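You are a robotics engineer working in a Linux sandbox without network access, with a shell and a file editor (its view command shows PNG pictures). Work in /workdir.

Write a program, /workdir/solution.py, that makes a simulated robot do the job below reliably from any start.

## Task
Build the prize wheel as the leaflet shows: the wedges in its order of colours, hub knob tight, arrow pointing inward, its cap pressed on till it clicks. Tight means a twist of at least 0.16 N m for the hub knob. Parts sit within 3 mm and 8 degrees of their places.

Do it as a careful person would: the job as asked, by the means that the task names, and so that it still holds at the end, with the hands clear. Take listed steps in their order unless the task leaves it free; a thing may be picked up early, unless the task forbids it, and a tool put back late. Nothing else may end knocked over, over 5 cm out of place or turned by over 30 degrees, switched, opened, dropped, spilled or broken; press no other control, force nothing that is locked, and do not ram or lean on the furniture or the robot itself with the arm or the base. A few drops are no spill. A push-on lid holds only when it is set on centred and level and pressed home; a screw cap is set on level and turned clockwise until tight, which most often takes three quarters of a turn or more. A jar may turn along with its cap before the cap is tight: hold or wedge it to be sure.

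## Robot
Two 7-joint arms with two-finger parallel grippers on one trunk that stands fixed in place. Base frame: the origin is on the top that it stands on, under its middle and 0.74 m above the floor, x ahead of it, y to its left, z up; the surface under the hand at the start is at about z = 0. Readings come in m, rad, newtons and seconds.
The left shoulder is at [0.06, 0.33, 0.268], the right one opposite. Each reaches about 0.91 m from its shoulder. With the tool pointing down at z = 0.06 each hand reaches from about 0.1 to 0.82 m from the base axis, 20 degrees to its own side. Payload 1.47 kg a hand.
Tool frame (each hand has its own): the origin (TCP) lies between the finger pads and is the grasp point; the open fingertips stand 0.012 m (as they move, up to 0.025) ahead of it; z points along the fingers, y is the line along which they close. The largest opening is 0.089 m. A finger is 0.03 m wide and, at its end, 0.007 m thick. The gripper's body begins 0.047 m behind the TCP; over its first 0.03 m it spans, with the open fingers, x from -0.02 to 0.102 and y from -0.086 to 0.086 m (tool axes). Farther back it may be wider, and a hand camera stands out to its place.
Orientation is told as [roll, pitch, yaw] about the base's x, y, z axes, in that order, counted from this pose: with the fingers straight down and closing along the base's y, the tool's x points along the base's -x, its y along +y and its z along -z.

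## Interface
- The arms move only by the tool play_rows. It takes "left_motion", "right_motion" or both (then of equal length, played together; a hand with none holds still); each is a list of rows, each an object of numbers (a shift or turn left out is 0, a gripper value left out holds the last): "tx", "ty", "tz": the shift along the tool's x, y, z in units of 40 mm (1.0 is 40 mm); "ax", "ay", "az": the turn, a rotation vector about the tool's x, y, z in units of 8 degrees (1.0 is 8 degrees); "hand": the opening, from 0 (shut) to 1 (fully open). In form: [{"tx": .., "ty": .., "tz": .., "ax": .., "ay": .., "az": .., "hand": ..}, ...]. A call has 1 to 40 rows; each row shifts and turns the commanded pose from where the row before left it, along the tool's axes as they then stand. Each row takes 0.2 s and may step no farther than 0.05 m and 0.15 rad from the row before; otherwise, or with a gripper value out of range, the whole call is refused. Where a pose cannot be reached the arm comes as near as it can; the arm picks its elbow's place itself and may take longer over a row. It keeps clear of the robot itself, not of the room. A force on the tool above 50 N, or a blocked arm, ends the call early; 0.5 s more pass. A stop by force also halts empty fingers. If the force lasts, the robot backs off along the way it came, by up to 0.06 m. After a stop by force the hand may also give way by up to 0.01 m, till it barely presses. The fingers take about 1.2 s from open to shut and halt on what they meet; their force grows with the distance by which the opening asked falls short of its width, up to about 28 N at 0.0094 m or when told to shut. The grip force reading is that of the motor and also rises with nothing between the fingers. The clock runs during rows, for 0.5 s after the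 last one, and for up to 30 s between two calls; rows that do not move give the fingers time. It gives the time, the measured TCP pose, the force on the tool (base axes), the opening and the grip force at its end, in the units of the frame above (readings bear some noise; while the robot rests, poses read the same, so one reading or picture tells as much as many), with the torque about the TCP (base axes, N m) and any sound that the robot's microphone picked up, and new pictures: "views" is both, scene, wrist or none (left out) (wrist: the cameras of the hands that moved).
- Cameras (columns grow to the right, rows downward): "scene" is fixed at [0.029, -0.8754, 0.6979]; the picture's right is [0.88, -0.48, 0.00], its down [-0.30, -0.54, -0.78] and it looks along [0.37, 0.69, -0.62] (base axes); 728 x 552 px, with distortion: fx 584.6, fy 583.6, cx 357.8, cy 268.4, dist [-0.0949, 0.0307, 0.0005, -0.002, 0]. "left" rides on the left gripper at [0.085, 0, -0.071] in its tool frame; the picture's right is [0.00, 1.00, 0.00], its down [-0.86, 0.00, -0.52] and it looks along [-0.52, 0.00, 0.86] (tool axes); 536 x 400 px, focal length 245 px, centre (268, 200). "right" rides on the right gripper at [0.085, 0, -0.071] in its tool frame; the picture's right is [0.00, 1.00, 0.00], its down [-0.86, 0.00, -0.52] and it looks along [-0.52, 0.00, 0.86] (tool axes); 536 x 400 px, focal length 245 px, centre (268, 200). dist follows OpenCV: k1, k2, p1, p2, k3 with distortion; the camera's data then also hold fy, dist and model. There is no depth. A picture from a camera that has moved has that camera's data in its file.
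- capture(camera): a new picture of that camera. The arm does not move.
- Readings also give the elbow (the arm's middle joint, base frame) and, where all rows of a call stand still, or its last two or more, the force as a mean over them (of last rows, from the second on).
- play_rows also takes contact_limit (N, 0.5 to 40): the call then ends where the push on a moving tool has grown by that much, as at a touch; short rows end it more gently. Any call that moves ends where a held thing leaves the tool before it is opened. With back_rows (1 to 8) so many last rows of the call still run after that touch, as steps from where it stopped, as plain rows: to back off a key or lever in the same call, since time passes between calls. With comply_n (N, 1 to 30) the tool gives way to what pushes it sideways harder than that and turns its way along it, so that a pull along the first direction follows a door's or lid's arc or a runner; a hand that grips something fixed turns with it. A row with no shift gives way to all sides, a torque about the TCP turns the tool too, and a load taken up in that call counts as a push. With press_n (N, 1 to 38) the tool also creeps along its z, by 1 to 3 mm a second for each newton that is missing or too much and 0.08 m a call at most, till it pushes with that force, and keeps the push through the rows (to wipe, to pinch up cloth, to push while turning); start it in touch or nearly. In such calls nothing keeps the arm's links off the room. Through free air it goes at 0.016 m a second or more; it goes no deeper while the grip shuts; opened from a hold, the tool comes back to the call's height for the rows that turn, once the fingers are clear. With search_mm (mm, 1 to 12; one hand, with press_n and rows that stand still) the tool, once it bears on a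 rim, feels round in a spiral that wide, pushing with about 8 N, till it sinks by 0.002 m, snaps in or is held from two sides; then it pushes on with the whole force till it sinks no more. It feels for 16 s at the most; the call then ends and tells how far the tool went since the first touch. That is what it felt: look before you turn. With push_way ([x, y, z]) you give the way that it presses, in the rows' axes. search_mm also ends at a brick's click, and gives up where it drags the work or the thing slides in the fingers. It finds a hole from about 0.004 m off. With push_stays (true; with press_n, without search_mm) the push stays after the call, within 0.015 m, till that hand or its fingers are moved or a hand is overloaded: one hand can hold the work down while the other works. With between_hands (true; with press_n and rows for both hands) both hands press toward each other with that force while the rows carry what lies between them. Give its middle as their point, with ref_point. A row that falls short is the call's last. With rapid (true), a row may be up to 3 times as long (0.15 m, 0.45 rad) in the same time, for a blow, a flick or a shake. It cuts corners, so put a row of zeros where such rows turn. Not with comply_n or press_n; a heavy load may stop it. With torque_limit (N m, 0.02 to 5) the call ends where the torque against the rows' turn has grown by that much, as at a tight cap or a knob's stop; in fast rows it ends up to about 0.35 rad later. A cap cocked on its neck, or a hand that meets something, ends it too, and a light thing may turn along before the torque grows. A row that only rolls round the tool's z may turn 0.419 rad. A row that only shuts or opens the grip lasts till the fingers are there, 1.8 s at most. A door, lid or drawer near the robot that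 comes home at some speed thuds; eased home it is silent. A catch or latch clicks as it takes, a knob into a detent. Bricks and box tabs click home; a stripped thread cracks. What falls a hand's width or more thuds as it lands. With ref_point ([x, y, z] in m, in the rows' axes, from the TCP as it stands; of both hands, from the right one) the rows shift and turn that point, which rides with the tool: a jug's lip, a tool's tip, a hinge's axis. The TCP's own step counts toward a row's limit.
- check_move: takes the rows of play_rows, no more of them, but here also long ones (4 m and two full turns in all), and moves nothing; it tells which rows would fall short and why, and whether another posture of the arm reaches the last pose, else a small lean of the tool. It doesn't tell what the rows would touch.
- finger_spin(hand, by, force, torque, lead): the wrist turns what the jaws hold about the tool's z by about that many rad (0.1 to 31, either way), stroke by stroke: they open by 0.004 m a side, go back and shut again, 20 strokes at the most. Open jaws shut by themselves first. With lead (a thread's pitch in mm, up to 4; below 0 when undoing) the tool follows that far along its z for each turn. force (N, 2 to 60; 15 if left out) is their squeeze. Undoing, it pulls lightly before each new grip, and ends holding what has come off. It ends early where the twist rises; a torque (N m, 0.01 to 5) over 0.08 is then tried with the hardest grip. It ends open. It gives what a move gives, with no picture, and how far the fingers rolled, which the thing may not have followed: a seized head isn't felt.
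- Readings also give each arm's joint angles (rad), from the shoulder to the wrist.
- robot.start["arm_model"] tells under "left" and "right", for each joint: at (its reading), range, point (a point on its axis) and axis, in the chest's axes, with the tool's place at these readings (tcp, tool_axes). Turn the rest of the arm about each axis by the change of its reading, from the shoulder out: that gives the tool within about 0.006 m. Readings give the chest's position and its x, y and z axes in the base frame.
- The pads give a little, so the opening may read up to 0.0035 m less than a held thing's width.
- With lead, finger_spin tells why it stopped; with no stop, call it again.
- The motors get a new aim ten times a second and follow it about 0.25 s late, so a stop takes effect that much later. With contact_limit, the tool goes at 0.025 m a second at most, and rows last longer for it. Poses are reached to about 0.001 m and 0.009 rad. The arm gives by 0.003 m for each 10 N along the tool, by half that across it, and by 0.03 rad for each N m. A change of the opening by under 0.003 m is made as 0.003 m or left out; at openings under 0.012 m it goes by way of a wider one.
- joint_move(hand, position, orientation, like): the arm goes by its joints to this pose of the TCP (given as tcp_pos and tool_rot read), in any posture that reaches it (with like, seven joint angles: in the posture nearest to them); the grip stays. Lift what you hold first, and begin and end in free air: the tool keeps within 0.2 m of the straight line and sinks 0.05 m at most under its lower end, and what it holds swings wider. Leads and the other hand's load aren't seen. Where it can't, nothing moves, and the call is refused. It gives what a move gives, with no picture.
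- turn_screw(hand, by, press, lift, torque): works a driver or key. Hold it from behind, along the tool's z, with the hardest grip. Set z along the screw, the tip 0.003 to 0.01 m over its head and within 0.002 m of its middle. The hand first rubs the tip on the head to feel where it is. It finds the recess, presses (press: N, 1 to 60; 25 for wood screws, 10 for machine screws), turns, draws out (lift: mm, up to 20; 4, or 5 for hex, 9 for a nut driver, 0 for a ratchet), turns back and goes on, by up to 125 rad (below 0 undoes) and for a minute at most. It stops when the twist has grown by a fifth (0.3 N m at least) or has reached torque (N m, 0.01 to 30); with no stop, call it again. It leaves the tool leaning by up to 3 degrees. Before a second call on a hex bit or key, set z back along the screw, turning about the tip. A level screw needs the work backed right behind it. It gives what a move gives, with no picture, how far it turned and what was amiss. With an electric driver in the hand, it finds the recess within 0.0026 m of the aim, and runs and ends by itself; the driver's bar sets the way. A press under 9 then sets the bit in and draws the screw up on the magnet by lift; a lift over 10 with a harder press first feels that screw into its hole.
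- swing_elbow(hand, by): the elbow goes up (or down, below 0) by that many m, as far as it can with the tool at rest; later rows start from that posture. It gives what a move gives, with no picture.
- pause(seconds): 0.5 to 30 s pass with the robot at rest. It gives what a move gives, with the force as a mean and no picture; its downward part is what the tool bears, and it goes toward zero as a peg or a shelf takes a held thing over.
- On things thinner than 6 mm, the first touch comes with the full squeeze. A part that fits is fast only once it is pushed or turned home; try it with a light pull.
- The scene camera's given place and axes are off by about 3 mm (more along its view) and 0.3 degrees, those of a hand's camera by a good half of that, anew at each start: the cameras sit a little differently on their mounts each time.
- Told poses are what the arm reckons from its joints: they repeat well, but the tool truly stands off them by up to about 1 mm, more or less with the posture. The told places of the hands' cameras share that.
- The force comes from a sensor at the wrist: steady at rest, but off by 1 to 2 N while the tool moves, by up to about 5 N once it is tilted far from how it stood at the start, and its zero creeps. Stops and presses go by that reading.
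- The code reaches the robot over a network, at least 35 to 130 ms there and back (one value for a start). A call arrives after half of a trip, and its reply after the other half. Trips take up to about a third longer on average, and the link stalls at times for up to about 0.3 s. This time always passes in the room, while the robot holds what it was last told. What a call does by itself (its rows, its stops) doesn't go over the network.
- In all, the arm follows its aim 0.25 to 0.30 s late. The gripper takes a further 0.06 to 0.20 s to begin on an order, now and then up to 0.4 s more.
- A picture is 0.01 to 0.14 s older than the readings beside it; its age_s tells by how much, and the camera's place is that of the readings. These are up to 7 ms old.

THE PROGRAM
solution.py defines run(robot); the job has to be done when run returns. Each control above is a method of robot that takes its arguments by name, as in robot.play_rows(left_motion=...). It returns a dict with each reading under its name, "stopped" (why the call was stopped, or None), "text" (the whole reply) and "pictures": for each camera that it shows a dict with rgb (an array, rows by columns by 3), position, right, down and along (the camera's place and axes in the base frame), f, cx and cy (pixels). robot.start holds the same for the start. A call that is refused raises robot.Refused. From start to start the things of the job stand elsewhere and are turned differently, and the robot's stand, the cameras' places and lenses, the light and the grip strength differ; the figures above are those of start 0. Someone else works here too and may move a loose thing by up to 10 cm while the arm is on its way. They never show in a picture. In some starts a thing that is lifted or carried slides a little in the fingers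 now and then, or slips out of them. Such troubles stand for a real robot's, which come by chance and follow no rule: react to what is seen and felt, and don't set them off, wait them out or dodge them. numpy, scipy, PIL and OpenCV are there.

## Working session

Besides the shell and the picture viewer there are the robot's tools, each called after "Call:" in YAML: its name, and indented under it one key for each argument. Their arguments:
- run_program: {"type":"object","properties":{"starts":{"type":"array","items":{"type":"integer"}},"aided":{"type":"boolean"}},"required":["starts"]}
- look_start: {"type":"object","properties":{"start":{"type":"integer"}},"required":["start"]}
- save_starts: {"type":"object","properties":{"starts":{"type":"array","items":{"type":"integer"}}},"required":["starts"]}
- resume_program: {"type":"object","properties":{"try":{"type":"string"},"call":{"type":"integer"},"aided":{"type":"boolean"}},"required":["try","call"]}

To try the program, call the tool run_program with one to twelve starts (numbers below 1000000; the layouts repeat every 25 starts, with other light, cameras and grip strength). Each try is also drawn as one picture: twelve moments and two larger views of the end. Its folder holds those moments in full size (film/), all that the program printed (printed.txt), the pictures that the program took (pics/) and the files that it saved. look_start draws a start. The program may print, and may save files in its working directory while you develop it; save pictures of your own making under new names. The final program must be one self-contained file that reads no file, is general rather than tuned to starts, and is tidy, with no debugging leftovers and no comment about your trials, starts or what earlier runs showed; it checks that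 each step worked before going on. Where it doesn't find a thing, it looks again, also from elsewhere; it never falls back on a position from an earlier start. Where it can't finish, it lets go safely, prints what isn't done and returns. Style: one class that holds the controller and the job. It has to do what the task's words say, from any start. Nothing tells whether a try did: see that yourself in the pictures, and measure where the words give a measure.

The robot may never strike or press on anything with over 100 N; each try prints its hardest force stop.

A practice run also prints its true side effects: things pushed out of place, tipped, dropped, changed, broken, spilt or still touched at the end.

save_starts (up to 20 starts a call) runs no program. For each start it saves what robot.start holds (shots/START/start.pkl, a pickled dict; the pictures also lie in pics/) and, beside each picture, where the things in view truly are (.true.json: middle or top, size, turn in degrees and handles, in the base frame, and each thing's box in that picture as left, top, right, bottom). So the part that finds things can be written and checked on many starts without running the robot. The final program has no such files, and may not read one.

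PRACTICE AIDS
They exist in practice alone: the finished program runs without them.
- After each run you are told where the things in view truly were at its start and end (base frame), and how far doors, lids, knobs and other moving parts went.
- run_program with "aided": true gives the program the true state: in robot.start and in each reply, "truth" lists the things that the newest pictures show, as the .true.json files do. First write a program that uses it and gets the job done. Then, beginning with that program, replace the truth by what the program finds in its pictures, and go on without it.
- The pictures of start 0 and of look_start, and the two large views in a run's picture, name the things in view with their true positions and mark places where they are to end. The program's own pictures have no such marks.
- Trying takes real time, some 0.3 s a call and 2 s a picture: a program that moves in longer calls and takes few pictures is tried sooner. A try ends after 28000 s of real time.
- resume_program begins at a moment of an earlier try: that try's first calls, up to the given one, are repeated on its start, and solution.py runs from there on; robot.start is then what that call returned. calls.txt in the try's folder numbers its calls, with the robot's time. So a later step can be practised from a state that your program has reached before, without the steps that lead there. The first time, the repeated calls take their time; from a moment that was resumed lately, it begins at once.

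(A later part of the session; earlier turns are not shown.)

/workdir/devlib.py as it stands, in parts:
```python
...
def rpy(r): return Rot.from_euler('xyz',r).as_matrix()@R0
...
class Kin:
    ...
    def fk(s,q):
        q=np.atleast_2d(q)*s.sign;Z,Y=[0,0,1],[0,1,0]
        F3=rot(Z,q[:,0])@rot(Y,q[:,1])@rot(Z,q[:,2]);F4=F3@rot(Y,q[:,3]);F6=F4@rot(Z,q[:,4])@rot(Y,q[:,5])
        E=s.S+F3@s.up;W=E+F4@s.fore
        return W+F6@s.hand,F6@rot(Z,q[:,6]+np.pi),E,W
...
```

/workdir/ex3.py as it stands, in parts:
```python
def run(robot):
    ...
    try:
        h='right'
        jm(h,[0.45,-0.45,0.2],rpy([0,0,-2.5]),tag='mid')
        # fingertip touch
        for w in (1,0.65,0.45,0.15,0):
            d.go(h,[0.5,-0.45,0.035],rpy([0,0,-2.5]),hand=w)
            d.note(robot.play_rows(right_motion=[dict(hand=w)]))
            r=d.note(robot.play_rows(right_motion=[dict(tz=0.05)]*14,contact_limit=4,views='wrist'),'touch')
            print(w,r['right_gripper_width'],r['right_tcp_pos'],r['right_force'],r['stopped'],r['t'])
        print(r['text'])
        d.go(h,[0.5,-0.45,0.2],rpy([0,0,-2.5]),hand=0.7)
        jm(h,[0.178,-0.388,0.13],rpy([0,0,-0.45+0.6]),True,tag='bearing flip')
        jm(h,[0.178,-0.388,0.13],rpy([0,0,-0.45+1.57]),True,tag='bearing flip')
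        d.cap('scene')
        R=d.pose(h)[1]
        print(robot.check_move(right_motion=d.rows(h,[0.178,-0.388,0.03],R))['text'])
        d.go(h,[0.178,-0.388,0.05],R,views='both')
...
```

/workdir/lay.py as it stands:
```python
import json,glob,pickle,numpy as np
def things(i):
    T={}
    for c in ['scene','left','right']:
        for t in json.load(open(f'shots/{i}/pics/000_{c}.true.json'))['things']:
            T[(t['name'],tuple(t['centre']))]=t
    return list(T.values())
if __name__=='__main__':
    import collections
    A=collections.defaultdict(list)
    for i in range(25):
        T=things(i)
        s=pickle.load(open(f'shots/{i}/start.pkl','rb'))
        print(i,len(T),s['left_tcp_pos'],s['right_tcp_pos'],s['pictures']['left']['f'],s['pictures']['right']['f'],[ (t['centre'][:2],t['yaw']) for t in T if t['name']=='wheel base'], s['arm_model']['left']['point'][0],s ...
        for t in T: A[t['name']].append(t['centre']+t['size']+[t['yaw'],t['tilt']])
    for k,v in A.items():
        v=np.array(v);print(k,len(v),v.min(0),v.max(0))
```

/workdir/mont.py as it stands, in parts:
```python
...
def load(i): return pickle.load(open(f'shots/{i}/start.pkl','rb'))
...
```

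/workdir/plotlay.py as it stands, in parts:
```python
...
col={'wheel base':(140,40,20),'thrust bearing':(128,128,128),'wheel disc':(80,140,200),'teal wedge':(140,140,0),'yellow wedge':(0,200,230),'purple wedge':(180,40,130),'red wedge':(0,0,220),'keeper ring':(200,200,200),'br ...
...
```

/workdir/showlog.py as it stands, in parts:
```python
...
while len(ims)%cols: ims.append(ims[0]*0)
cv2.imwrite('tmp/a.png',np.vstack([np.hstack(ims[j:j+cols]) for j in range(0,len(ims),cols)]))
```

```bash
cd /workdir && cat > vis0.py <<'E'
import numpy as np,cv2,pickle
def project(c,P):
    d=np.asarray(P,float)-c['position'];z=d@c['along'];zz=np.where(z>1e-3,z,np.nan)
    x=d@c['right']/zz;y=d@c['down']/zz
    if 'dist' in c:
        k1,k2,p1,p2,k3=c['dist'];r=x*x+y*y;g=1+r*(k1+r*(k2+r*k3))
        x,y=x*g+2*p1*x*y+p2*(r+2*x*x),y*g+p1*(r+2*y*y)+2*p2*x*y
        x=np.where(r<1.5,x,np.nan)
    return np.stack([c['f']*x+c['cx'],c.get('fy',c['f'])*y+c['cy']],-1)
def top(c,x0,x1,y0,y1,res,z=0):
    X,Y=np.meshgrid(np.arange(x1,x0,-res),np.arange(y1,y0,-res),indexing='ij')
    uv=np.nan_to_num(project(c,np.stack([X,Y,X*0+z],-1)),nan=-99).astype(np.float32)
    return cv2.remap(c['rgb'],uv[...,0],uv[...,1],cv2.INTER_LINEAR)
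E
cat > t.py <<'E'
from vis0 import *
from lay import things
ims=[]
for i in (0,1,2,6,9,12,13,14,15,19,21,22):
    s=pickle.load(open(f'shots/{i}/start.pkl','rb'))
    res=.005
    im=top(s['pictures']['scene'],-.3,1.2,-1.25,1.15,res)[:,:,::-1].copy()
    P=lambda x,y:(int((1.15-y)/res),int((1.2-x)/res))
    for x in np.arange(0,1.2,.2): cv2.line(im,P(x,1.15),P(x,-1.25),(255,255,255) if x else (0,0,255),1)
    for sg in(1,-1): cv2.circle(im,P(.06,.33*sg),12,(0,0,255),1)
    cv2.putText(im,str(i),(5,25),0,.8,(0,0,255),2)
    ims.append(im)
cv2.imwrite('tmp/a.png',np.vstack([np.hstack(ims[j:j+4]) for j in range(0,len(ims),4)]))
E
python3 t.py
```

```text
(no output)
```

View /workdir/tmp/a.png

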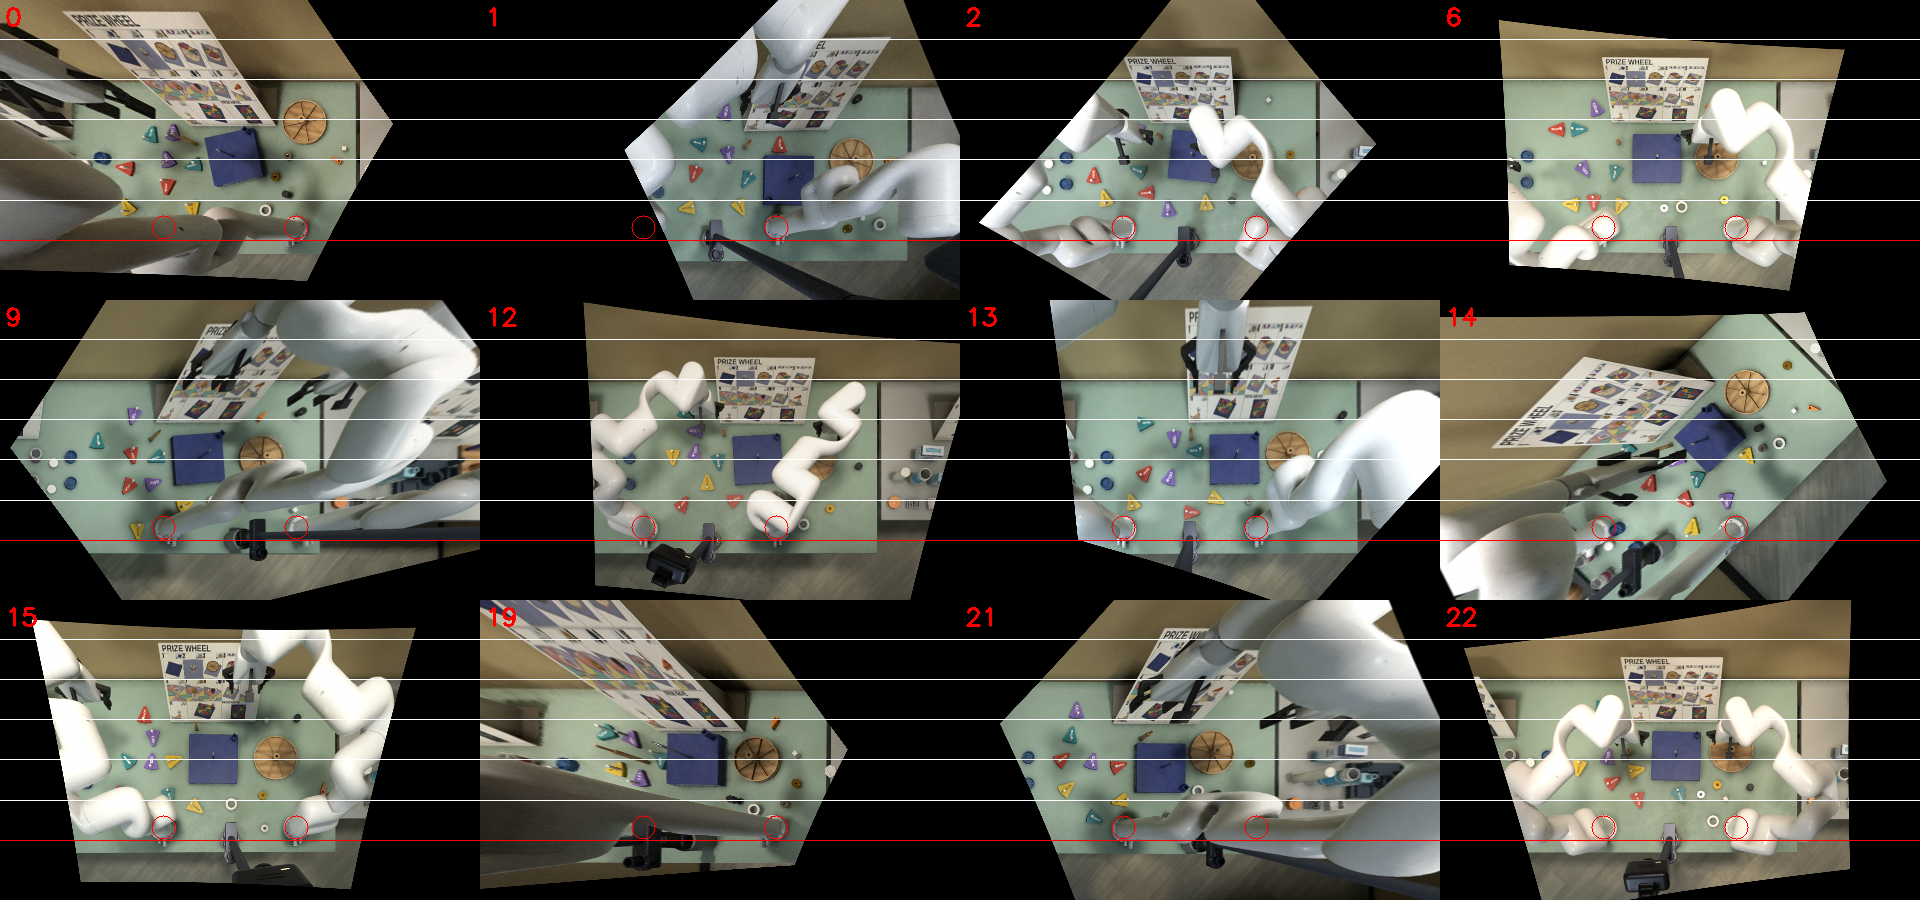

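```bash
cd /workdir && cat > t.py <<'E'
from vis0 import *
import json,collections
np.set_printoptions(precision=2,suppress=True,linewidth=200)
def logc(rgb):
    L=np.log(rgb.astype(np.float32)+6)
    return np.stack([L.mean(-1),L[...,0]-L[...,1],L[...,2]-L[...,1]],-1)
def table(rgb):
    C=logc(cv2.GaussianBlur(rgb,(0,0),1.5))[::3,::3].reshape(-1,3)
    m=np.array([-.13,-.13])
    for r in(.15,.1,.06,.05,.05):
        s=(np.linalg.norm(C[:,1:]-m,axis=1)<r)&(C[:,0]>4.2); m=np.median(C[s,1:],0)
    return np.r_[np.median(C[s,0]),m],s.mean()
off={'wheel base':([.07,.05],.018),'thrust bearing':([.013,0],.012),'wheel disc':([.05,.02],.012),'keeper ring':([.023,0],.011),'brass spacer':([.014,0],.01),'pointer post':([0,0],.04),'pointer arrow':([0,0],.01),'hub knob':([0,0],.027),'pointer cap':([0,0],.016)}
A=collections.defaultdict(list);TB=[]
for i in range(25):
    s=pickle.load(open(f'shots/{i}/start.pkl','rb'))
    for cn,c in s['pictures'].items():
        tb,fr=table(c['rgb']);TB.append(np.r_[tb,fr])
        C=logc(cv2.GaussianBlur(c['rgb'],(0,0),.7))
        for t in json.load(open(f'shots/{i}/pics/000_{cn}.true.json'))['things']:
            o,z=off.get(t['name'],([.015,.018],.008))
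            if t['name']=='leaflet':continue
            a=np.radians(t['yaw']);p=np.array(t['centre'][:2])+[o[0]*np.cos(a)-o[1]*np.sin(a),o[0]*np.sin(a)+o[1]*np.cos(a)]
            u,v=project(c,[*p,z])
            if 2<u<C.shape[1]-2 and 2<v<(C.shape[0]-2 if cn=='scene' else 235): A[t['name']].append(C[int(v),int(u)]-tb)
TB=np.array(TB);print('table',np.percentile(TB,[0,10,50,90,100],axis=0).T)
im=np.full((900,900,3),255,np.uint8)
from plotlay import col
for k,v in A.items():
    v=np.array(v);print(k,len(v),*np.percentile(v,[5,25,50,75,95],axis=0).T)
    for a in v: cv2.circle(im,(int(450+a[1]*280),int(450-a[2]*280)),3,col.get(k,(0,255,0)),-1)
cv2.line(im,(450,0),(450,900),0);cv2.line(im,(0,450),(900,450),0)
cv2.imwrite('tmp/a.png',im)
E
python3 t.py
```

```text
table [[ 4.63  4.82  4.97  5.08  5.18]
 [-0.21 -0.13 -0.09 -0.05 -0.01]
 [-0.19 -0.18 -0.14 -0.09 -0.07]
 [ 0.21  0.28  0.38  0.45  0.57]]
wheel base 68 [-0.79 -0.65 -0.6  -0.52 -0.31] [-0.06 -0.04 -0.01  0.01  0.07] [0.41 0.54 0.59 0.62 0.65]
thrust bearing 28 [-0.75 -0.55 -0.25  0.26  0.5 ] [0.06 0.09 0.12 0.14 0.17] [-0.08  0.01  0.06  0.09  0.14]
wheel disc 52 [-0.79 -0.55 -0.34 -0.17  0.27] [0.11 0.31 0.34 0.36 0.38] [-0.33 -0.27 -0.25 -0.22  0.09]
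teal wedge 97 [-0.8  -0.48 -0.35 -0.25  0.15] [-0.68 -0.59 -0.46 -0.27  0.09] [0.07 0.11 0.13 0.14 0.15]
yellow wedge 62 [-0.41 -0.18 -0.08  0.02  0.25] [0.11 0.26 0.28 0.29 0.3 ] [-1.05 -0.93 -0.76 -0.58  0.09]
purple wedge 103 [-0.61 -0.32 -0.17 -0.09  0.2 ] [0.13 0.29 0.32 0.34 0.36] [0.13 0.52 0.59 0.63 0.66]
red wedge 78 [-0.69 -0.51 -0.38 -0.25  0.11] [0.13 0.77 0.9  0.99 1.09] [-0.15 -0.11 -0.06 -0.01  0.05]
keeper ring 28 [-0.39 -0.18  0.15  0.35  0.42] [0.05 0.09 0.11 0.13 0.15] [-0.01  0.01  0.06  0.07  0.1 ]
brass spacer 36 [-1.11 -0.88 -0.46 -0.1   0.49] [0.07 0.17 0.34 0.39 0.43] [-1.19 -0.99 -0.9  -0.33  0.04]
pointer post 62 [-0.97 -0.75 -0.57 -0.39 -0.25] [0.22 0.26 0.3  0.32 0.34] [-0.32 -0.28 -0.25 -0.22 -0.15]
pointer arrow 37 [-0.49 -0.31 -0.21 -0.1  -0.01] [0.16 0.57 0.66 0.71 0.73] [-0.91 -0.77 -0.64 -0.41  0.  ]
hub knob 33 [-1.22 -1.08 -0.96 -0.76 -0.53] [0.07 0.11 0.13 0.14 0.16] [0.03 0.1  0.11 0.12 0.14]
pointer cap 12 [-0.07  0.16  0.39  0.47  0.55] [0.07 0.11 0.13 0.14 0.15] [-0.    0.04  0.07  0.08  0.1 ]
```

View /workdir/tmp/a.png

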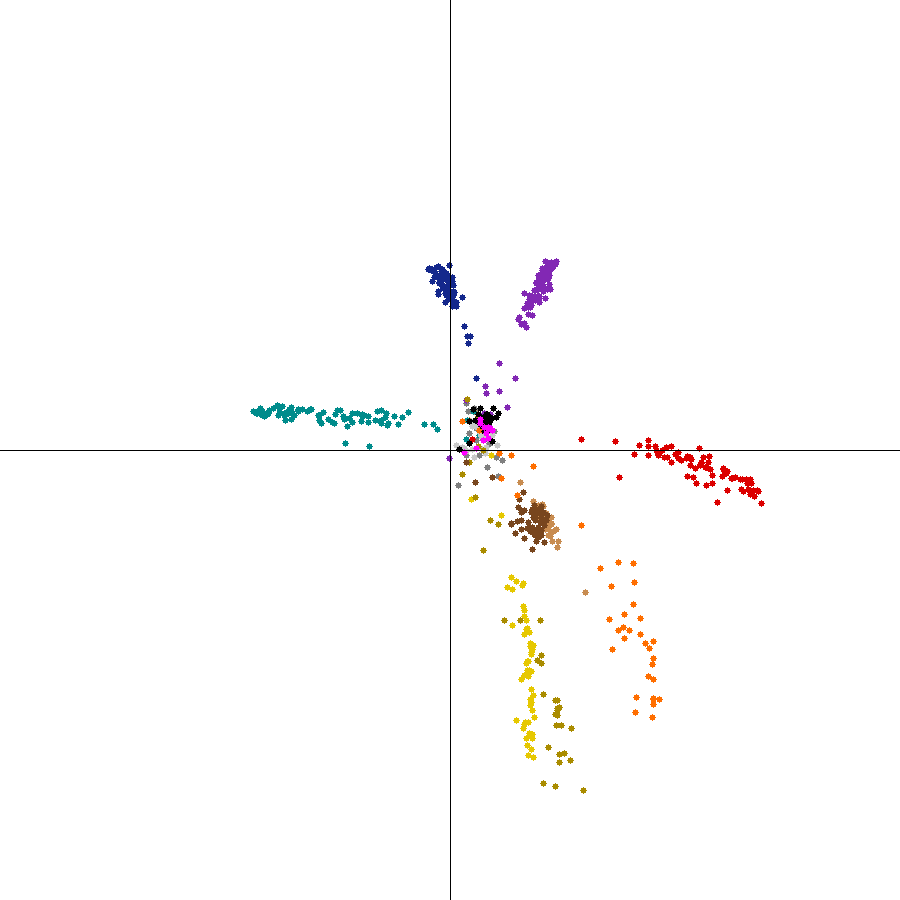

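```bash
cd /workdir && cat > t.py <<'E'
from vis0 import *
ims=[]
def proj_tool(P):
    c=dict(position=np.array([.085,0,-.071]),right=np.array([0,1.,0]),down=np.array([-.8563,0,-.5165]),along=np.array([-.5165,0,.8563]),f=245.3,cx=268,cy=200)
    return project(c,P)
for i,h in ((0,'left'),(0,'right'),(6,'left'),(6,'right'),(8,'left'),(14,'left')):
    s=pickle.load(open(f'shots/{i}/start.pkl','rb'))
    im=s['pictures'][h]['rgb'][225:400,40:200,::-1];im=(255*(im/255.)**0.55).astype(np.uint8)
    im=cv2.resize(im,None,fx=4,fy=4,interpolation=cv2.INTER_CUBIC)
    for x in(-.015,.015):
        for y in(-.0444,-.0514):
            for z in (.012,-.02):
                u,v=proj_tool([x,y,z]);cv2.circle(im,(int((u-40)*4),int((v-225)*4)),2,(0,0,255),-1)
    ims.append(im)
cv2.imwrite('tmp/a.png',np.vstack([np.hstack(ims[j:j+3]) for j in range(0,len(ims),3)]))
from devlib import *
np.set_printoptions(precision=5,suppress=True)
for h in ('left','right'):
  A=[]
  for i in range(25):
    s=pickle.load(open(f'shots/{i}/start.pkl','rb'));c=s['pictures'][h];R=rpy(s[h+'_tool_rot'])
    A.append(np.r_[R.T@(c['position']-s[h+'_tcp_pos']),R.T@c['along'],R.T@c['right']])
  print(np.mean(A,0),np.std(A,0))
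E
python3 t.py
```

```text
[ 0.08497 -0.00001 -0.07066 -0.5172   0.00022  0.85588  0.00032  1.
 -0.00004] [0.00043 0.00044 0.00019 0.00083 0.00107 0.00051 0.00104 0.      0.00118]
[ 0.08505  0.00015 -0.07108 -0.51719  0.00026  0.85588  0.00054  1.
  0.00001] [0.00091 0.00097 0.00016 0.00095 0.00112 0.00058 0.00102 0.      0.00127]
```

View /workdir/tmp/a.png

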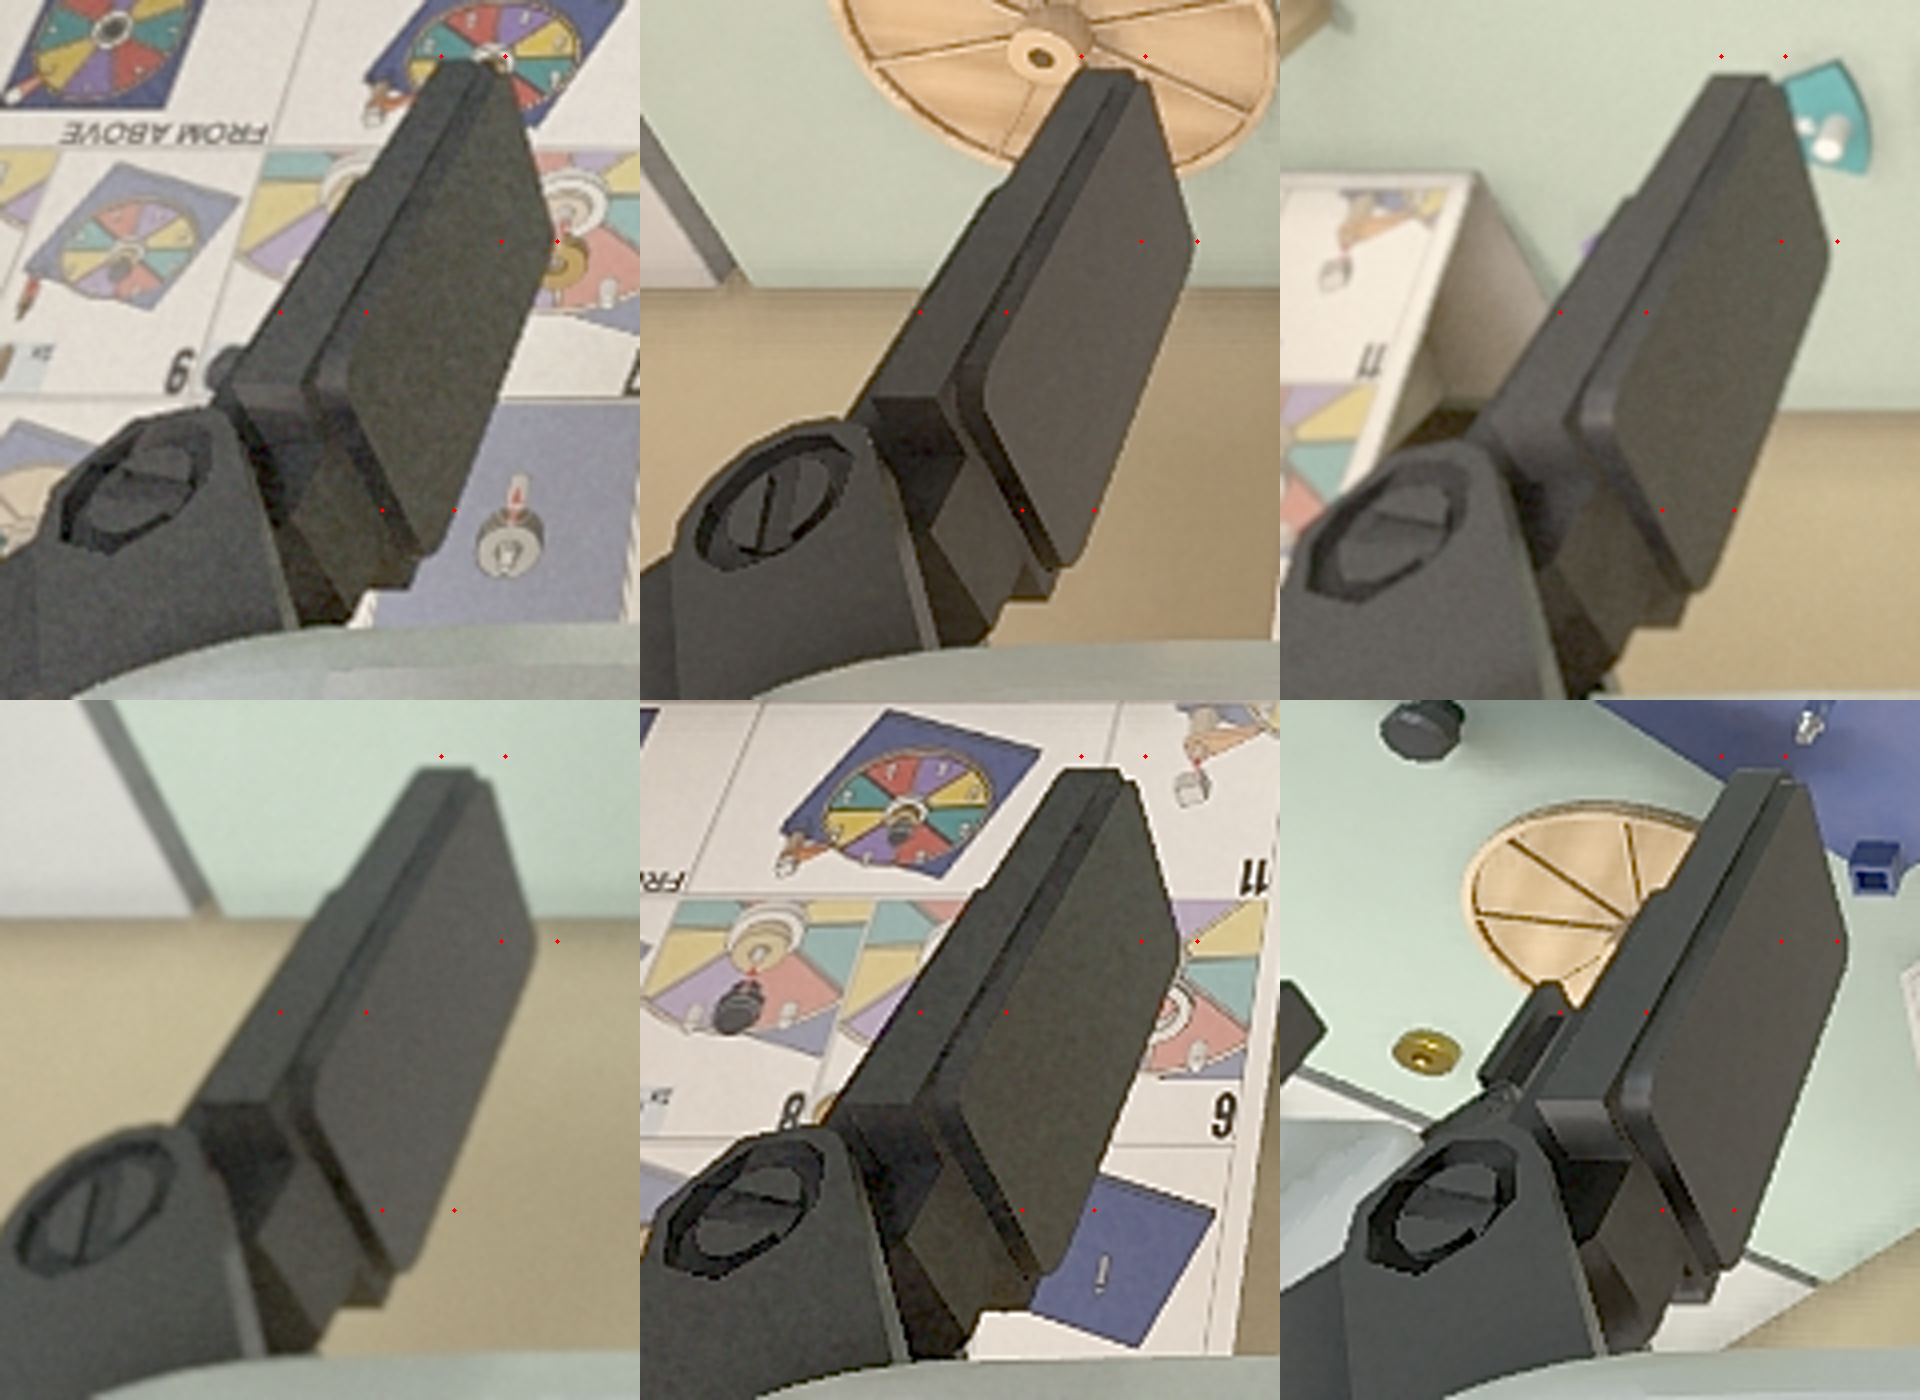

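```bash
cd /workdir && cat > t.py <<'E'
from vis0 import *
from devlib import *
np.set_printoptions(precision=2,suppress=True,linewidth=200)
Rc=np.array([[0,1,0],[-.85588,0,-.51718],[-.51718,0,.85588]]).T
for run in ('003','004'):
  L=pickle.load(open(f'runs/{run}_start19/log.pkl','rb'))
  K={h:Kin(L[0]['arm_model'][h],[0,0,.268]) for h in('left','right')}
  for i,s in enumerate(L):
    for h,c in s['pictures'].items():
        if h=='scene' or h+'_tcp_pos' not in s or (run=='004' and i%2):continue
        R=rpy(s[h+'_tool_rot']);C=np.c_[c['right'],c['down'],c['along']]
        R2=C@Rc.T;pf,Rf,_,_=K[h].fk(s[h+'_joint angles'])
        print(i,h,R.T@(c['position']-s[h+'_tcp_pos'])*1e3,R2.T@(c['position']-s[h+'_tcp_pos'])*1e3,'rot',Rot.from_matrix(R.T@R2).as_rotvec()*1e3,'fk',R.T@(pf[0]-s[h+'_tcp_pos'])*1e3,Rot.from_matrix(R.T@Rf[0]).as_rotvec()*1e3,s[h+'_tool_rot'])
E
python3 t.py
```

```text
0 right [ 85.   -1.2 -70.7] [ 84.91  -1.22 -70.8 ] rot [-0.84 -1.23  0.93] fk [0.32 0.6  0.04] [-1.07  0.4  -1.01] [-0.002, 0.0, -0.003]
0 left [ 85.74   0.34 -70.53] [ 85.61   0.33 -70.69] rot [ 0.13 -1.87 -0.03] fk [-0.12  0.31 -0.57] [ 1.68 -3.18 -0.14] [0.002, 0.002, 0.0]
2 right [ 84.43  -1.24 -70.91] [ 84.35  -1.09 -71.  ] rot [-1.92 -1.11 -0.24] fk [-0.44 -0.18  0.2 ] [-1.17  0.36  0.24] [-0.002, -0.295, 0.0]
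3 right [ 85.01  -1.36 -71.11] [ 84.92  -1.43 -71.23] rot [ 0.19 -1.35  0.7 ] fk [ 0.3  -0.1   0.77] [ 3.35 -0.31 -0.32] [0.002, -0.304, -0.002]
4 right [ 84.69  -1.05 -71.01] [ 84.63  -1.05 -71.07] rot [-0.71 -0.75  0.54] fk [-0.63 -0.11 -0.65] [-0.69 -0.84  1.18] [0.002, -0.305, 0.002]
5 right [ 84.68  -1.45 -70.99] [ 84.61  -1.37 -71.06] rot [-0.77 -0.89 -0.31] fk [-0.3   0.04 -0.42] [-0.92 -0.71 -1.53] [0.002, -0.296, 0.002]
6 right [ 84.66  -1.45 -71.2 ] [ 84.62  -1.55 -71.24] rot [-0.62 -0.54  1.66] fk [ 0.16 -0.07  0.14] [ 0.82  0.99 -1.13] [-0.005, -0.302, 0.004]
7 right [ 84.85  -1.02 -70.84] [ 84.78  -1.   -70.93] rot [-0.86 -1.07  0.51] fk [-0.08  0.31 -0.3 ] [-0.55  0.25  0.66] [-0.003, -0.3, -0.004]
8 right [ 84.68  -1.57 -71.21] [ 84.66  -1.5  -71.23] rot [-0.78 -0.22 -0.12] fk [-0.34 -0.09 -0.1 ] [-0.15  0.   -1.  ] [0.002, -0.299, -0.004]
10 right [ 84.95  -1.29 -71.14] [ 84.88  -1.35 -71.22] rot [ 0.68 -1.03  0.08] fk [ 0.17 -0.09  0.01] [1.5  0.02 0.13] [0.004, 0.002, 0.005]
11 right [ 84.78  -1.34 -71.06] [ 84.72  -1.23 -71.13] rot [-2.3  -0.87  0.6 ] fk [-0.09  0.16 -0.06] [-1.59  0.17  0.84] [-0.004, 0.004, -0.003]
12 right [ 84.65  -1.6  -71.37] [ 84.64  -1.43 -71.39] rot [-1.3  -0.24 -0.91] fk [-0.64  0.14 -0.5 ] [-1.61 -0.17  1.13] [0.002, -0.009, -0.004]
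13 right [ 84.99  -1.44 -70.86] [ 84.89  -1.46 -70.98] rot [-0.73 -1.44  0.79] fk [ 0.39 -0.14  0.5 ] [0.88 0.42 0.59] [-0.004, 0.004, 0.004]
14 right [ 84.86  -1.6  -71.17] [ 84.84  -1.5  -71.22] rot [-0.63 -0.43 -0.7 ] fk [-0.48 -0.29 -0.32] [-1.25 -0.74  1.05] [0.002, -0.002, 0.003]
15 right [ 84.83  -1.37 -71.04] [ 84.78  -1.28 -71.11] rot [-0.97 -0.83 -0.2 ] fk [0.28 0.05 0.16] [ 0.06  1.05 -0.89] [0.005, 0.002, -0.005]
0 right [ 85.   -1.2 -70.7] [ 84.91  -1.22 -70.8 ] rot [-0.84 -1.23  0.93] fk [0.32 0.6  0.04] [-1.07  0.4  -1.01] [-0.002, 0.0, -0.003]
0 left [ 85.74   0.34 -70.53] [ 85.61   0.33 -70.69] rot [ 0.13 -1.87 -0.03] fk [-0.12  0.31 -0.57] [ 1.68 -3.18 -0.14] [0.002, 0.002, 0.0]
30 right [ 84.84  -1.09 -71.03] [ 84.73  -1.06 -71.17] rot [-1.11 -1.56  0.59] fk [-0.31  0.1   0.18] [-1.17 -0.86  1.49] [0.002, 0.002, 0.002]
34 right [ 85.46  -1.6  -71.24] [ 85.48  -1.53 -71.22] rot [ 0.2   0.27 -0.99] fk [-0.04 -0.49 -0.14] [-0.24  0.27  1.36] [0.0, -0.004, 0.56]
38 right [ 83.61  -0.27 -71.2 ] [ 83.6   -0.21 -71.22] rot [-0.89 -0.16  0.07] fk [ 0.05  0.27 -0.29] [-0.4  -0.78 -0.55] [-0.002, 0.0, -1.204]
40 right [ 84.94  -1.34 -71.23] [ 84.94  -1.24 -71.24] rot [-1.75 -0.12  0.22] fk [ 0.08  0.8  -0.2 ] [-1.89  0.26 -1.13] [-0.002, 0.002, 0.0]
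44 right [ 84.08  -0.68 -71.07] [ 84.12  -0.71 -71.03] rot [-0.91  0.54  1.18] fk [-0.09 -0.17 -0.11] [ 0.24 -0.48  1.41] [-0.004, -0.002, -0.806]
48 right [ 83.58  -0.1  -71.07] [ 83.64  -0.04 -71.  ] rot [-1.    0.8   0.16] fk [-0.34 -0.2  -0.03] [ 0.54 -0.74  1.3 ] [-0.004, 0.004, -1.379]
54 right [ 85.47  -1.43 -71.06] [ 85.39  -1.37 -71.16] rot [-1.3  -1.11  0.48] fk [-0.58  0.16 -0.26] [-1.66 -1.31  1.19] [-0.002, 0.004, 0.3]
58 right [ 86.06  -0.91 -71.  ] [ 86.02  -0.97 -71.06] rot [ 0.41 -0.65  0.43] fk [-0.12  0.07 -0.07] [-0.29  0.41  0.36] [0.002, 0.0, 1.07]
64 right [ 84.84  -1.46 -71.03] [ 84.83  -1.49 -71.05] rot [-0.   -0.17  0.41] fk [-0.05 -0.03  0.04] [ 1.16  0.35 -0.34] [0.002, 0.002, 0.0]
66 right [ 86.22  -1.   -71.17] [ 86.11  -1.11 -71.29] rot [ 1.22 -1.44  0.23] fk [-0.5   0.16 -0.32] [ 1.56 -0.94 -0.36] [0.0, 0.005, 0.998]
72 left [ 85.4    0.16 -71.  ] [ 85.35   0.21 -71.06] rot [-1.43 -0.73  0.47] fk [-0.07  0.3  -0.16] [-0.56 -0.47  1.41] [-0.002, 0.0, 0.0]
74 left [ 85.56  -0.72 -70.77] [ 85.55  -0.62 -70.78] rot [-2.19 -0.12  0.63] fk [-0.18 -0.15 -0.18] [-0.18 -0.94  0.62] [-0.002, 0.005, -0.798]
78 left [ 85.55   0.09 -71.04] [ 85.56   0.   -71.04] rot [-0.31  0.04  1.34] fk [0.62 0.35 0.06] [-0.18  1.88 -0.4 ] [0.003, -0.503, -0.002]
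82 left [ 85.66  -0.04 -70.57] [ 85.67   0.1  -70.56] rot [-1.08  0.16 -0.68] fk [ 0.04 -0.46 -0.03] [ 1.23  0.74 -0.53] [-0.007, -0.002, 0.003]
84 left [ 85.59  -0.1  -70.47] [ 85.59  -0.03 -70.49] rot [-1.64 -0.15  0.54] fk [0.11 0.05 0.03] [-0.31  1.2   0.75] [0.0, -0.002, -0.562]
```

```bash
mkdir -p /workdir/src && cd /workdir && cat > src/geo.py <<'E'
def turn(axis, angle):
    """Rotation matrices about one axis, for one angle or an array of them."""
    return Rotation.from_rotvec(np.multiply.outer(angle, np.asarray(axis, float))).as_matrix()


def frame(position=(0, 0, 0), yaw=0.0, axes=None):
    T = np.eye(4)
    T[:3, :3] = turn(Z, yaw) if axes is None else axes
    T[:3, 3] = position
    return T


def apply(T, points):
    return np.asarray(points, float) @ T[:3, :3].T + T[:3, 3]


def yaw_of(T):
    return np.arctan2(T[1, 0], T[0, 0])


def wrap(angle, period=2 * np.pi):
    return (angle + period / 2) % period - period / 2


def circle(radius, centre=(0, 0), count=48):
    a = np.arange(count) * 2 * np.pi / count
    return np.c_[np.cos(a), np.sin(a)] * radius + centre


def square(side, centre=(0, 0), yaw=0.0):
    a = yaw + np.pi / 4 + np.arange(4) * np.pi / 2
    return np.c_[np.cos(a), np.sin(a)] * side / np.sqrt(2) + centre


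def line(start, end, face_a, face_b, step):
    """Samples of the edge between two faces, as rows of point, tangent and both normals."""
    start, end = np.asarray(start, float), np.asarray(end, float)
    length = norm(end - start)
    count = max(1, int(length / step))
    share = (np.arange(count) + 0.5) / count
    rest = np.r_[(end - start) / length, face_a, face_b]
    return np.c_[start + np.outer(share, end - start), np.tile(rest, (count, 1))]


def prism(outline, low, high, step=0.002, foot=True, sides=True, holes=()):
    """An upright convex solid: the edges that a camera may see, and its corners."""
    edges = []
    for ring, outer in [(outline, True)] + [(hole[::-1], False) for hole in holes]:
        ahead = np.roll(ring, -1, axis=0)
        normals = np.cross(np.c_[ahead - ring, np.zeros(len(ring))], Z)
        normals /= norm(normals, axis=1)[:, None]
        for a, b, n, before in zip(ring, ahead, normals, np.roll(normals, 1, axis=0)):
            edges.append(line([*a, high], [*b, high], n, Z, step))
            if outer and foot:
                edges.append(line([*a, low], [*b, low], n, -Z, step))
            if outer and sides:
                edges.append(line([*a, low + 0.001], [*a, high - 0.001], n, before, step))
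    corners = np.vstack([np.c_[outline, np.full(len(outline), z)] for z in (low, high)])
    return np.vstack(edges), corners


def project(view, points):
    """Pixel positions of points in the base frame; far outside for those behind the camera."""
    local = (np.asarray(points, float) - view["pose"][:3, 3]) @ view["pose"][:3, :3]
    depth = np.maximum(local[..., 2], 1e-4)
    x, y = local[..., 0] / depth, local[..., 1] / depth
    k1, k2, p1, p2, k3 = view["dist"]
    if k1:
        r = np.minimum(x * x + y * y, 2.0)
        gain = 1 + r * (k1 + r * (k2 + r * k3))
        x, y = (x * gain + 2 * p1 * x * y + p2 * (r + 2 * x * x),
                y * gain + 2 * p2 * x * y + p1 * (r + 2 * y * y))
    return np.clip(np.stack([x, y], -1) * view["focal"] + view["centre"], -2e3, 2e3)


def unproject(view, pixels, height):
    """Where the rays through these pixels meet a level plane; NaN where they do not."""
    K = np.diag([*view["focal"], 1.0])
    K[:2, 2] = view["centre"]
    flat = cv2.undistortPoints(np.asarray(pixels, float).reshape(-1, 1, 2), K, view["dist"])
    rays = np.c_[flat[:, 0], np.ones(len(flat))] @ view["pose"][:3, :3].T
    eye = view["pose"][:3, 3]
    return eye + rays * ((height - eye[2]) / np.where(rays[:, 2] < -0.05, rays[:, 2], np.nan))[:, None]


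def sample(image, pixels):
    """Bilinear values at an array of pixel positions; zero outside the image."""
    flat = np.asarray(pixels, np.float32).reshape(-1, 2)
    padded = np.resize(flat, (-(-len(flat) // 1024), 1024, 2))
    values = cv2.remap(image, padded, None, cv2.INTER_LINEAR)
    return values.reshape(-1, *image.shape[2:])[:len(flat)].reshape(pixels.shape[:-1] + image.shape[2:])


def paint(mask, view, corners, value=1):
    hull = cv2.convexHull(np.round(project(view, corners)).astype(np.int32))
    cv2.fillConvexPoly(mask, hull, value)


def visible_edges(model, T, view, hidden=None):
    """The edge samples of a model at pose T that this view shows."""
    eye = apply(inv(T), view["pose"][:3, 3])
    mask = view["hidden"].copy() if hidden is None else view["hidden"] | hidden
    found = []
    for edges, corners in model[::-1]:
        sight = eye - edges[:, :3]
        front_a = np.sum(sight * edges[:, 6:9], 1) > 0
        front_b = np.sum(sight * edges[:, 9:12], 1) > 0
        seen = edges[(front_a != front_b) | (front_a & (edges[:, 11] > 0.5))]
        if len(seen):
            free = 1 - cv2.dilate(mask, np.ones((5, 5), np.uint8))
            found.append(seen[sample(free, project(view, apply(T, seen[:, :3]))) > 0])
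        if len(corners):
            paint(mask, view, apply(T, corners))
    return np.vstack(found) if found else np.zeros((0, 12))


def edge_normals(view, T, edges):
    """Pixel positions of edge samples and the unit normals of the edges there."""
    uv = project(view, apply(T, edges[:, :3]))
    along = project(view, apply(T, edges[:, :3] + 1e-4 * edges[:, 3:6])) - uv
    along /= norm(along, axis=1)[:, None] + 1e-12
    return uv, along[:, ::-1] * [1, -1]


def trace(view, uv, normal, reach):
    """Signed distance along each normal to the clearest colour step nearby, and its strength."""
    steps = np.arange(-reach - 0.5, reach + 0.6, 0.5)
    spots = uv[:, None] + steps[None, :, None] * normal[:, None]
    along = normal[:, None, ::-1] * [1, -1]
    slope = sum(sample(view["du"], spots + k * along) * normal[:, None, :1]
                + sample(view["dv"], spots + k * along) * normal[:, None, 1:] for k in (-1, 0, 1))
    strength = norm(slope, axis=2) / 3
    left, mid, right = strength[:, :-2], strength[:, 1:-1], strength[:, 2:]
    merit = np.where((mid > left) & (mid >= right), mid, 0) * np.exp(-0.7 * (steps[1:-1] / reach) ** 2)
    rows, best = np.arange(len(uv)), merit.argmax(1)
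    a, b, c = left[rows, best], mid[rows, best], right[rows, best]
    offset = steps[1:-1][best] + 0.25 * np.clip((a - c) / np.minimum(a - 2 * b + c, -1e-6), -1, 1)
    return offset, np.where(merit[rows, best] > 0, b, 0)


def nudged(T, change):
    """T shifted and turned about its own origin, by a change given in its own axes."""
    return T @ frame(change[:3], axes=Rotation.from_rotvec(change[3:]).as_matrix())


def refine(model, T, views, spread, reaches=(4, 3, 2, 2), hidden=None):
    """Fit a model's edges to the pictures, held near T by a spread for each of its six freedoms.

    Gives the pose and the share of the visible edges that the pictures confirm.
    """
    spread, change, support = np.asarray(spread, float), np.zeros(6), 0.0
    for reach in reaches:
        now, rows = nudged(T, change), []
        for view in views:
            edges = visible_edges(model, now, view, hidden)
            if len(edges):
                uv, normal = edge_normals(view, now, edges)
                slopes = [np.sum((project(view, apply(nudged(T, change + 1e-5 * unit), edges[:, :3]))
                                  - uv) * normal, 1) / 1e-5 for unit in np.eye(6)]
                rows.append(np.c_[np.transpose(slopes), np.transpose(trace(view, uv, normal, reach))])
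        if sum(map(len, rows)) < 8:
            return T, 0.0
        rows = np.vstack(rows)
        J, offset, strength = rows[:, :6] * spread, rows[:, 6], rows[:, 7]
        trust, step = np.clip((strength - FAINT_EDGE) / 6, 0, 1), np.zeros(6)
        for scale in np.array([1, 0.6, 0.4, 0.3, 0.25, 0.25]) * reach:
            weight = trust / (1 + ((offset - J @ step) / scale) ** 2) ** 2
            step = np.linalg.solve((J.T * weight) @ J + np.eye(6), (J.T * weight) @ offset - change / spread)
        change = change + step * spread
        support = np.mean((np.abs(offset - J @ step) < 0.9) & (strength > FAINT_EDGE))
    return nudged(T, change), support


def search(model, T, views, radius, turns=(0.0,), hidden=None):
    """The pose on a grid of shifts and turns round T whose edges lie best on those of the pictures."""
    pixel = min(norm(view["pose"][:3, 3] - T[:3, 3]) / view["focal"][0] for view in views)
    ticks = np.linspace(-radius, radius, 2 * int(np.clip(radius / (1.5 * pixel), 1, 12)) + 1)
    shifts = np.stack(np.meshgrid(ticks, ticks, [0.0]), -1).reshape(-1, 3) @ T[:3, :3].T
    best = (-1.0, T)
    for angle in turns:
        turned, total, count = T @ frame(yaw=angle), np.zeros(len(shifts)), 10
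        for view in views:
            edges = visible_edges(model, turned, view, hidden)
            edges = edges[::len(edges) // 100 + 1]
            if len(edges):
                normal = edge_normals(view, turned, edges)[1]
                uv = project(view, apply(turned, edges[:, :3]) + shifts[:, None])
                slope = norm(sample(view["du"], uv) * normal[:, :1] + sample(view["dv"], uv) * normal[:, 1:], axis=2)
                total, count = total + np.sum(slope / (slope + 8), 1), count + len(edges)
        if total.max() / count > best[0]:
            best = (total.max() / count, frame(shifts[total.argmax()]) @ turned)
    return best[1]
E
cat > src/head.py <<'E'
import cv2
import numpy as np
from numpy.linalg import inv, norm
from scipy.spatial.transform import Rotation

X, Y, Z = np.eye(3)
FAINT_EDGE = 2.0
E
cat > dv.py <<'E'
import pickle,sys
exec(open('/workdir/src/head.py').read());exec(open('/workdir/src/geo.py').read())
np.set_printoptions(precision=2,suppress=True,linewidth=200)
MOUNT=frame([.085,0,-.071],axes=np.array([[0,1,0],[-.85588,0,-.51718],[-.51718,0,.85588]]).T)
def tip(w): return 0.012+np.sqrt(.055**2-(w/2-.0089)**2)-.042
def mkview(rep,h,mount=MOUNT,mask=True):
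    c=rep['pictures'][h];A=Rotation.from_matrix(np.c_[c['right'],c['down'],c['along']]).as_matrix()
    v=dict(rgb=c['rgb'],focal=np.array([c['f'],c.get('fy',c['f'])]),centre=np.array([c['cx'],c['cy']])-.5,dist=np.array(c.get('dist',[0]*5),float))
    v['hidden']=np.zeros(c['rgb'].shape[:2],np.uint8)
    if h=='scene': v['pose']=frame(c['position'],axes=A)
    else:
        v['tool']=frame(rep[h+'_tcp_pos'],axes=A@MOUNT[:3,:3].T);v['pose']=v['tool']@mount;w=v['w']=rep[h+'_gripper_width']
        if mask:
            for s in(1,-1):
                paint(v['hidden'],v,apply(v['tool'],[[x,s*(w/2+y),tip(w)-z] for x in(-.016,.016) for y,z in((0,0),(.008,0),(0,.055),(.012,.035),(.02,.055))]))
            v['hidden'][320:]=1
    f=cv2.GaussianBlur(c['rgb'].astype(np.float32),(0,0),.6)@np.array([[.33,.9,-.45],[.34,-.9,-.45],[.33,0,.9]],np.float32)
    v['du']=cv2.Sobel(f,-1,1,0,scale=1/8);v['dv']=cv2.Sobel(f,-1,0,1,scale=1/8)
    return v
def overlay(v,model,T,size=None,sc=4,tr=True,gamma=.7):
    e=visible_edges(model,T,v);uv,n=edge_normals(v,T,e)
    if len(e)==0: return np.zeros((50,50,3),np.uint8)
    c=(uv.min(0)+uv.max(0))/2;size=size or int(np.ptp(uv,axis=0).max()+24)
    sc=400/size if sc is None else sc
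    M=np.array([[sc,0,size*sc/2-c[0]*sc],[0,sc,size*sc/2-c[1]*sc]])
    im=cv2.warpAffine((255*(v['rgb'][:,:,::-1]/255.)**gamma).astype(np.uint8),M,(int(round(size*sc)),)*2,flags=cv2.INTER_CUBIC)
    o,s=trace(v,uv,n,2)
    for p,oo,ss in zip(uv,o,s):
        q=M@[*p,1];cv2.circle(im,(int(q[0]*16),int(q[1]*16)),20,(0,255,0) if abs(oo)<.9 and ss>FAINT_EDGE else (0,0,255),-1,cv2.LINE_AA,4)
    return im
def sheet(ims,cols,out='/workdir/tmp/a.png'):
    H=max(i.shape[0] for i in ims);W=max(i.shape[1] for i in ims)
    ims=[cv2.copyMakeBorder(i,0,H-i.shape[0],0,W-i.shape[1],0) for i in ims]
    while len(ims)%cols: ims.append(ims[0]*0)
    cv2.imwrite(out,np.vstack([np.hstack(ims[j:j+cols]) for j in range(0,len(ims),cols)]))
def start(i): return pickle.load(open(f'/workdir/shots/{i}/start.pkl','rb'))
E
cat > t.py <<'E'
from dv import *
def fingers(d=np.zeros(6)):
    w=.0888;t=tip(w);E=[]
    for s in(1,-1):
        y=s*w/2;N=(Z,Z);d0=d*1e-3
        E+=[line([.011,y,t+d0[0]],[-.011,y,t+d0[0]],*N,.001),
            line([-.015+d0[1],y,t-.004],[-.015+d0[1],y,t-.030],*N,.001),
            line([.015+d0[2],y+s*.002,t],[.015+d0[2],y+s*.0055,t],*N,.0005),
            line([.015,y+s*(.0065+d0[3]),t-.002],[.015,y+s*(.0065+d0[3]),t-.012],*N,.001),
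            line([.015,y+s*(.0075+d0[4]),t-.017],[.015,y+s*(.0075+d0[4]),t-.035],*N,.001)]
    return [(np.vstack(E),[])],np.concatenate([np.full(len(e),k%5) for k,e in enumerate(E)])
V=[mkview(start(i),h,mask=False) for i in range(25) for h in('left','right')]
d=np.zeros(6)
for it in range(6):
    M,lab=fingers(d);O=[];C=[];S=[];TT=[]
    for v in V:
        T,s=refine(M,v['tool'],[v],[.002,.002,.002,.003,.003,.003],(8,6,4,3,2,2));TT.append(T)
        D=inv(v['tool'])@T;C.append(np.r_[D[:3,3],Rotation.from_matrix(D[:3,:3]).as_rotvec()]*1e3);S.append(s)
    C=np.array(C);m=np.median(C,0)*[1,0,1,0,0,0]
    for v,T in zip(V,TT):
        T=nudged(T,-m*1e-3);T0=nudged(T,m*1e-3)
        e=M[0][0];uv0,n=edge_normals(v,T0,e);o,st=trace(v,uv0,n,3);uv=edge_normals(v,T,e)[0];o=o+((uv0-uv)*n).sum(1)
        row=[]
        for k in range(5):
            e2=fingers(d+np.eye(6)[k]*.01)[0][0][0];j=((edge_normals(v,T,e2)[0]-uv)*n).sum(1)/.01
            row.append(np.median((o/np.where(lab==k,j,1))[lab==k]))
        O.append(row)
    print(d,'mean',C.mean(0),'std',C.std(0),'sup',np.percentile(S,[0,10,50]),np.std(O,0))
    d[:5]+=np.median(O,0)
sheet([overlay(V[k],M,TT[k],330,2)[180:480] for k in (0,1,12,13,int(np.argmin(S)),28)],3)
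E
python3 t.py
```

```text
[0. 0. 0. 0. 0. 0.] mean [ 0.  0. -0. -0. -0. -0.] std [0. 0. 0. 0. 0. 0.] sup [0. 0. 0.] [1.17 1.25 0.68 0.63 0.49]
[-0.56  0.28 -0.69  0.26  0.07  0.  ] mean [ 0.  0. -0. -0. -0. -0.] std [0. 0. 0. 0. 0. 0.] sup [0. 0. 0.] [1.08 1.16 0.8  0.57 0.48]
[-0.64  0.32 -0.96  0.43  0.14  0.  ] mean [ 0.  0. -0. -0. -0. -0.] std [0. 0. 0. 0. 0. 0.] sup [0. 0. 0.] [1.01 1.14 0.9  0.56 0.45]
[-0.69  0.32 -1.17  0.56  0.18  0.  ] mean [ 0.  0. -0. -0. -0. -0.] std [0. 0. 0. 0. 0. 0.] sup [0. 0. 0.] [1.01 1.14 0.8  0.57 0.45]
[-0.74  0.32 -1.41  0.56  0.22  0.  ] mean [ 0.  0. -0. -0. -0. -0.] std [0. 0. 0. 0. 0. 0.] sup [0. 0. 0.] [1.   1.14 0.84 0.57 0.45]
[-0.73  0.32 -1.48  0.56  0.26  0.  ] mean [ 0.  0. -0. -0. -0. -0.] std [0. 0. 0. 0. 0. 0.] sup [0. 0. 0.] [1.01 1.14 0.84 0.57 0.47]Traceback (most recent call last):
  File "/workdir/t.py", line 30, in <module>
    sheet([overlay(V[k],M,TT[k],330,2)[180:480] for k in (0,1,12,13,int(np.argmin(S)),28)],3)
    ~~~~~^^^^^^^^^^^^^^^^^^^^^^^^^^^^^^^^^^^^^^^^^^^^^^^^^^^^^^^^^^^^^^^^^^^^^^^^^^^^^^^^^^^^
  File "/workdir/dv.py", line 35, in sheet
    cv2.imwrite(out,np.vstack([np.hstack(ims[j:j+cols]) for j in range(0,len(ims),cols)]))
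    ~~~~~~~~~~~^^^^^^^^^^^^^^^^^^^^^^^^^^^^^^^^^^^^^^^^^^^^^^^^^^^^^^^^^^^^^^^^^^^^^^^^^^^
cv2.error: OpenCV(4.12.0) :-1: error: (-5:Bad argument) in function 'imwrite'
> Overload resolution failed:
>  - img data type = object is not supported
>  - Expected Ptr<cv::UMat> for argument 'img'
```

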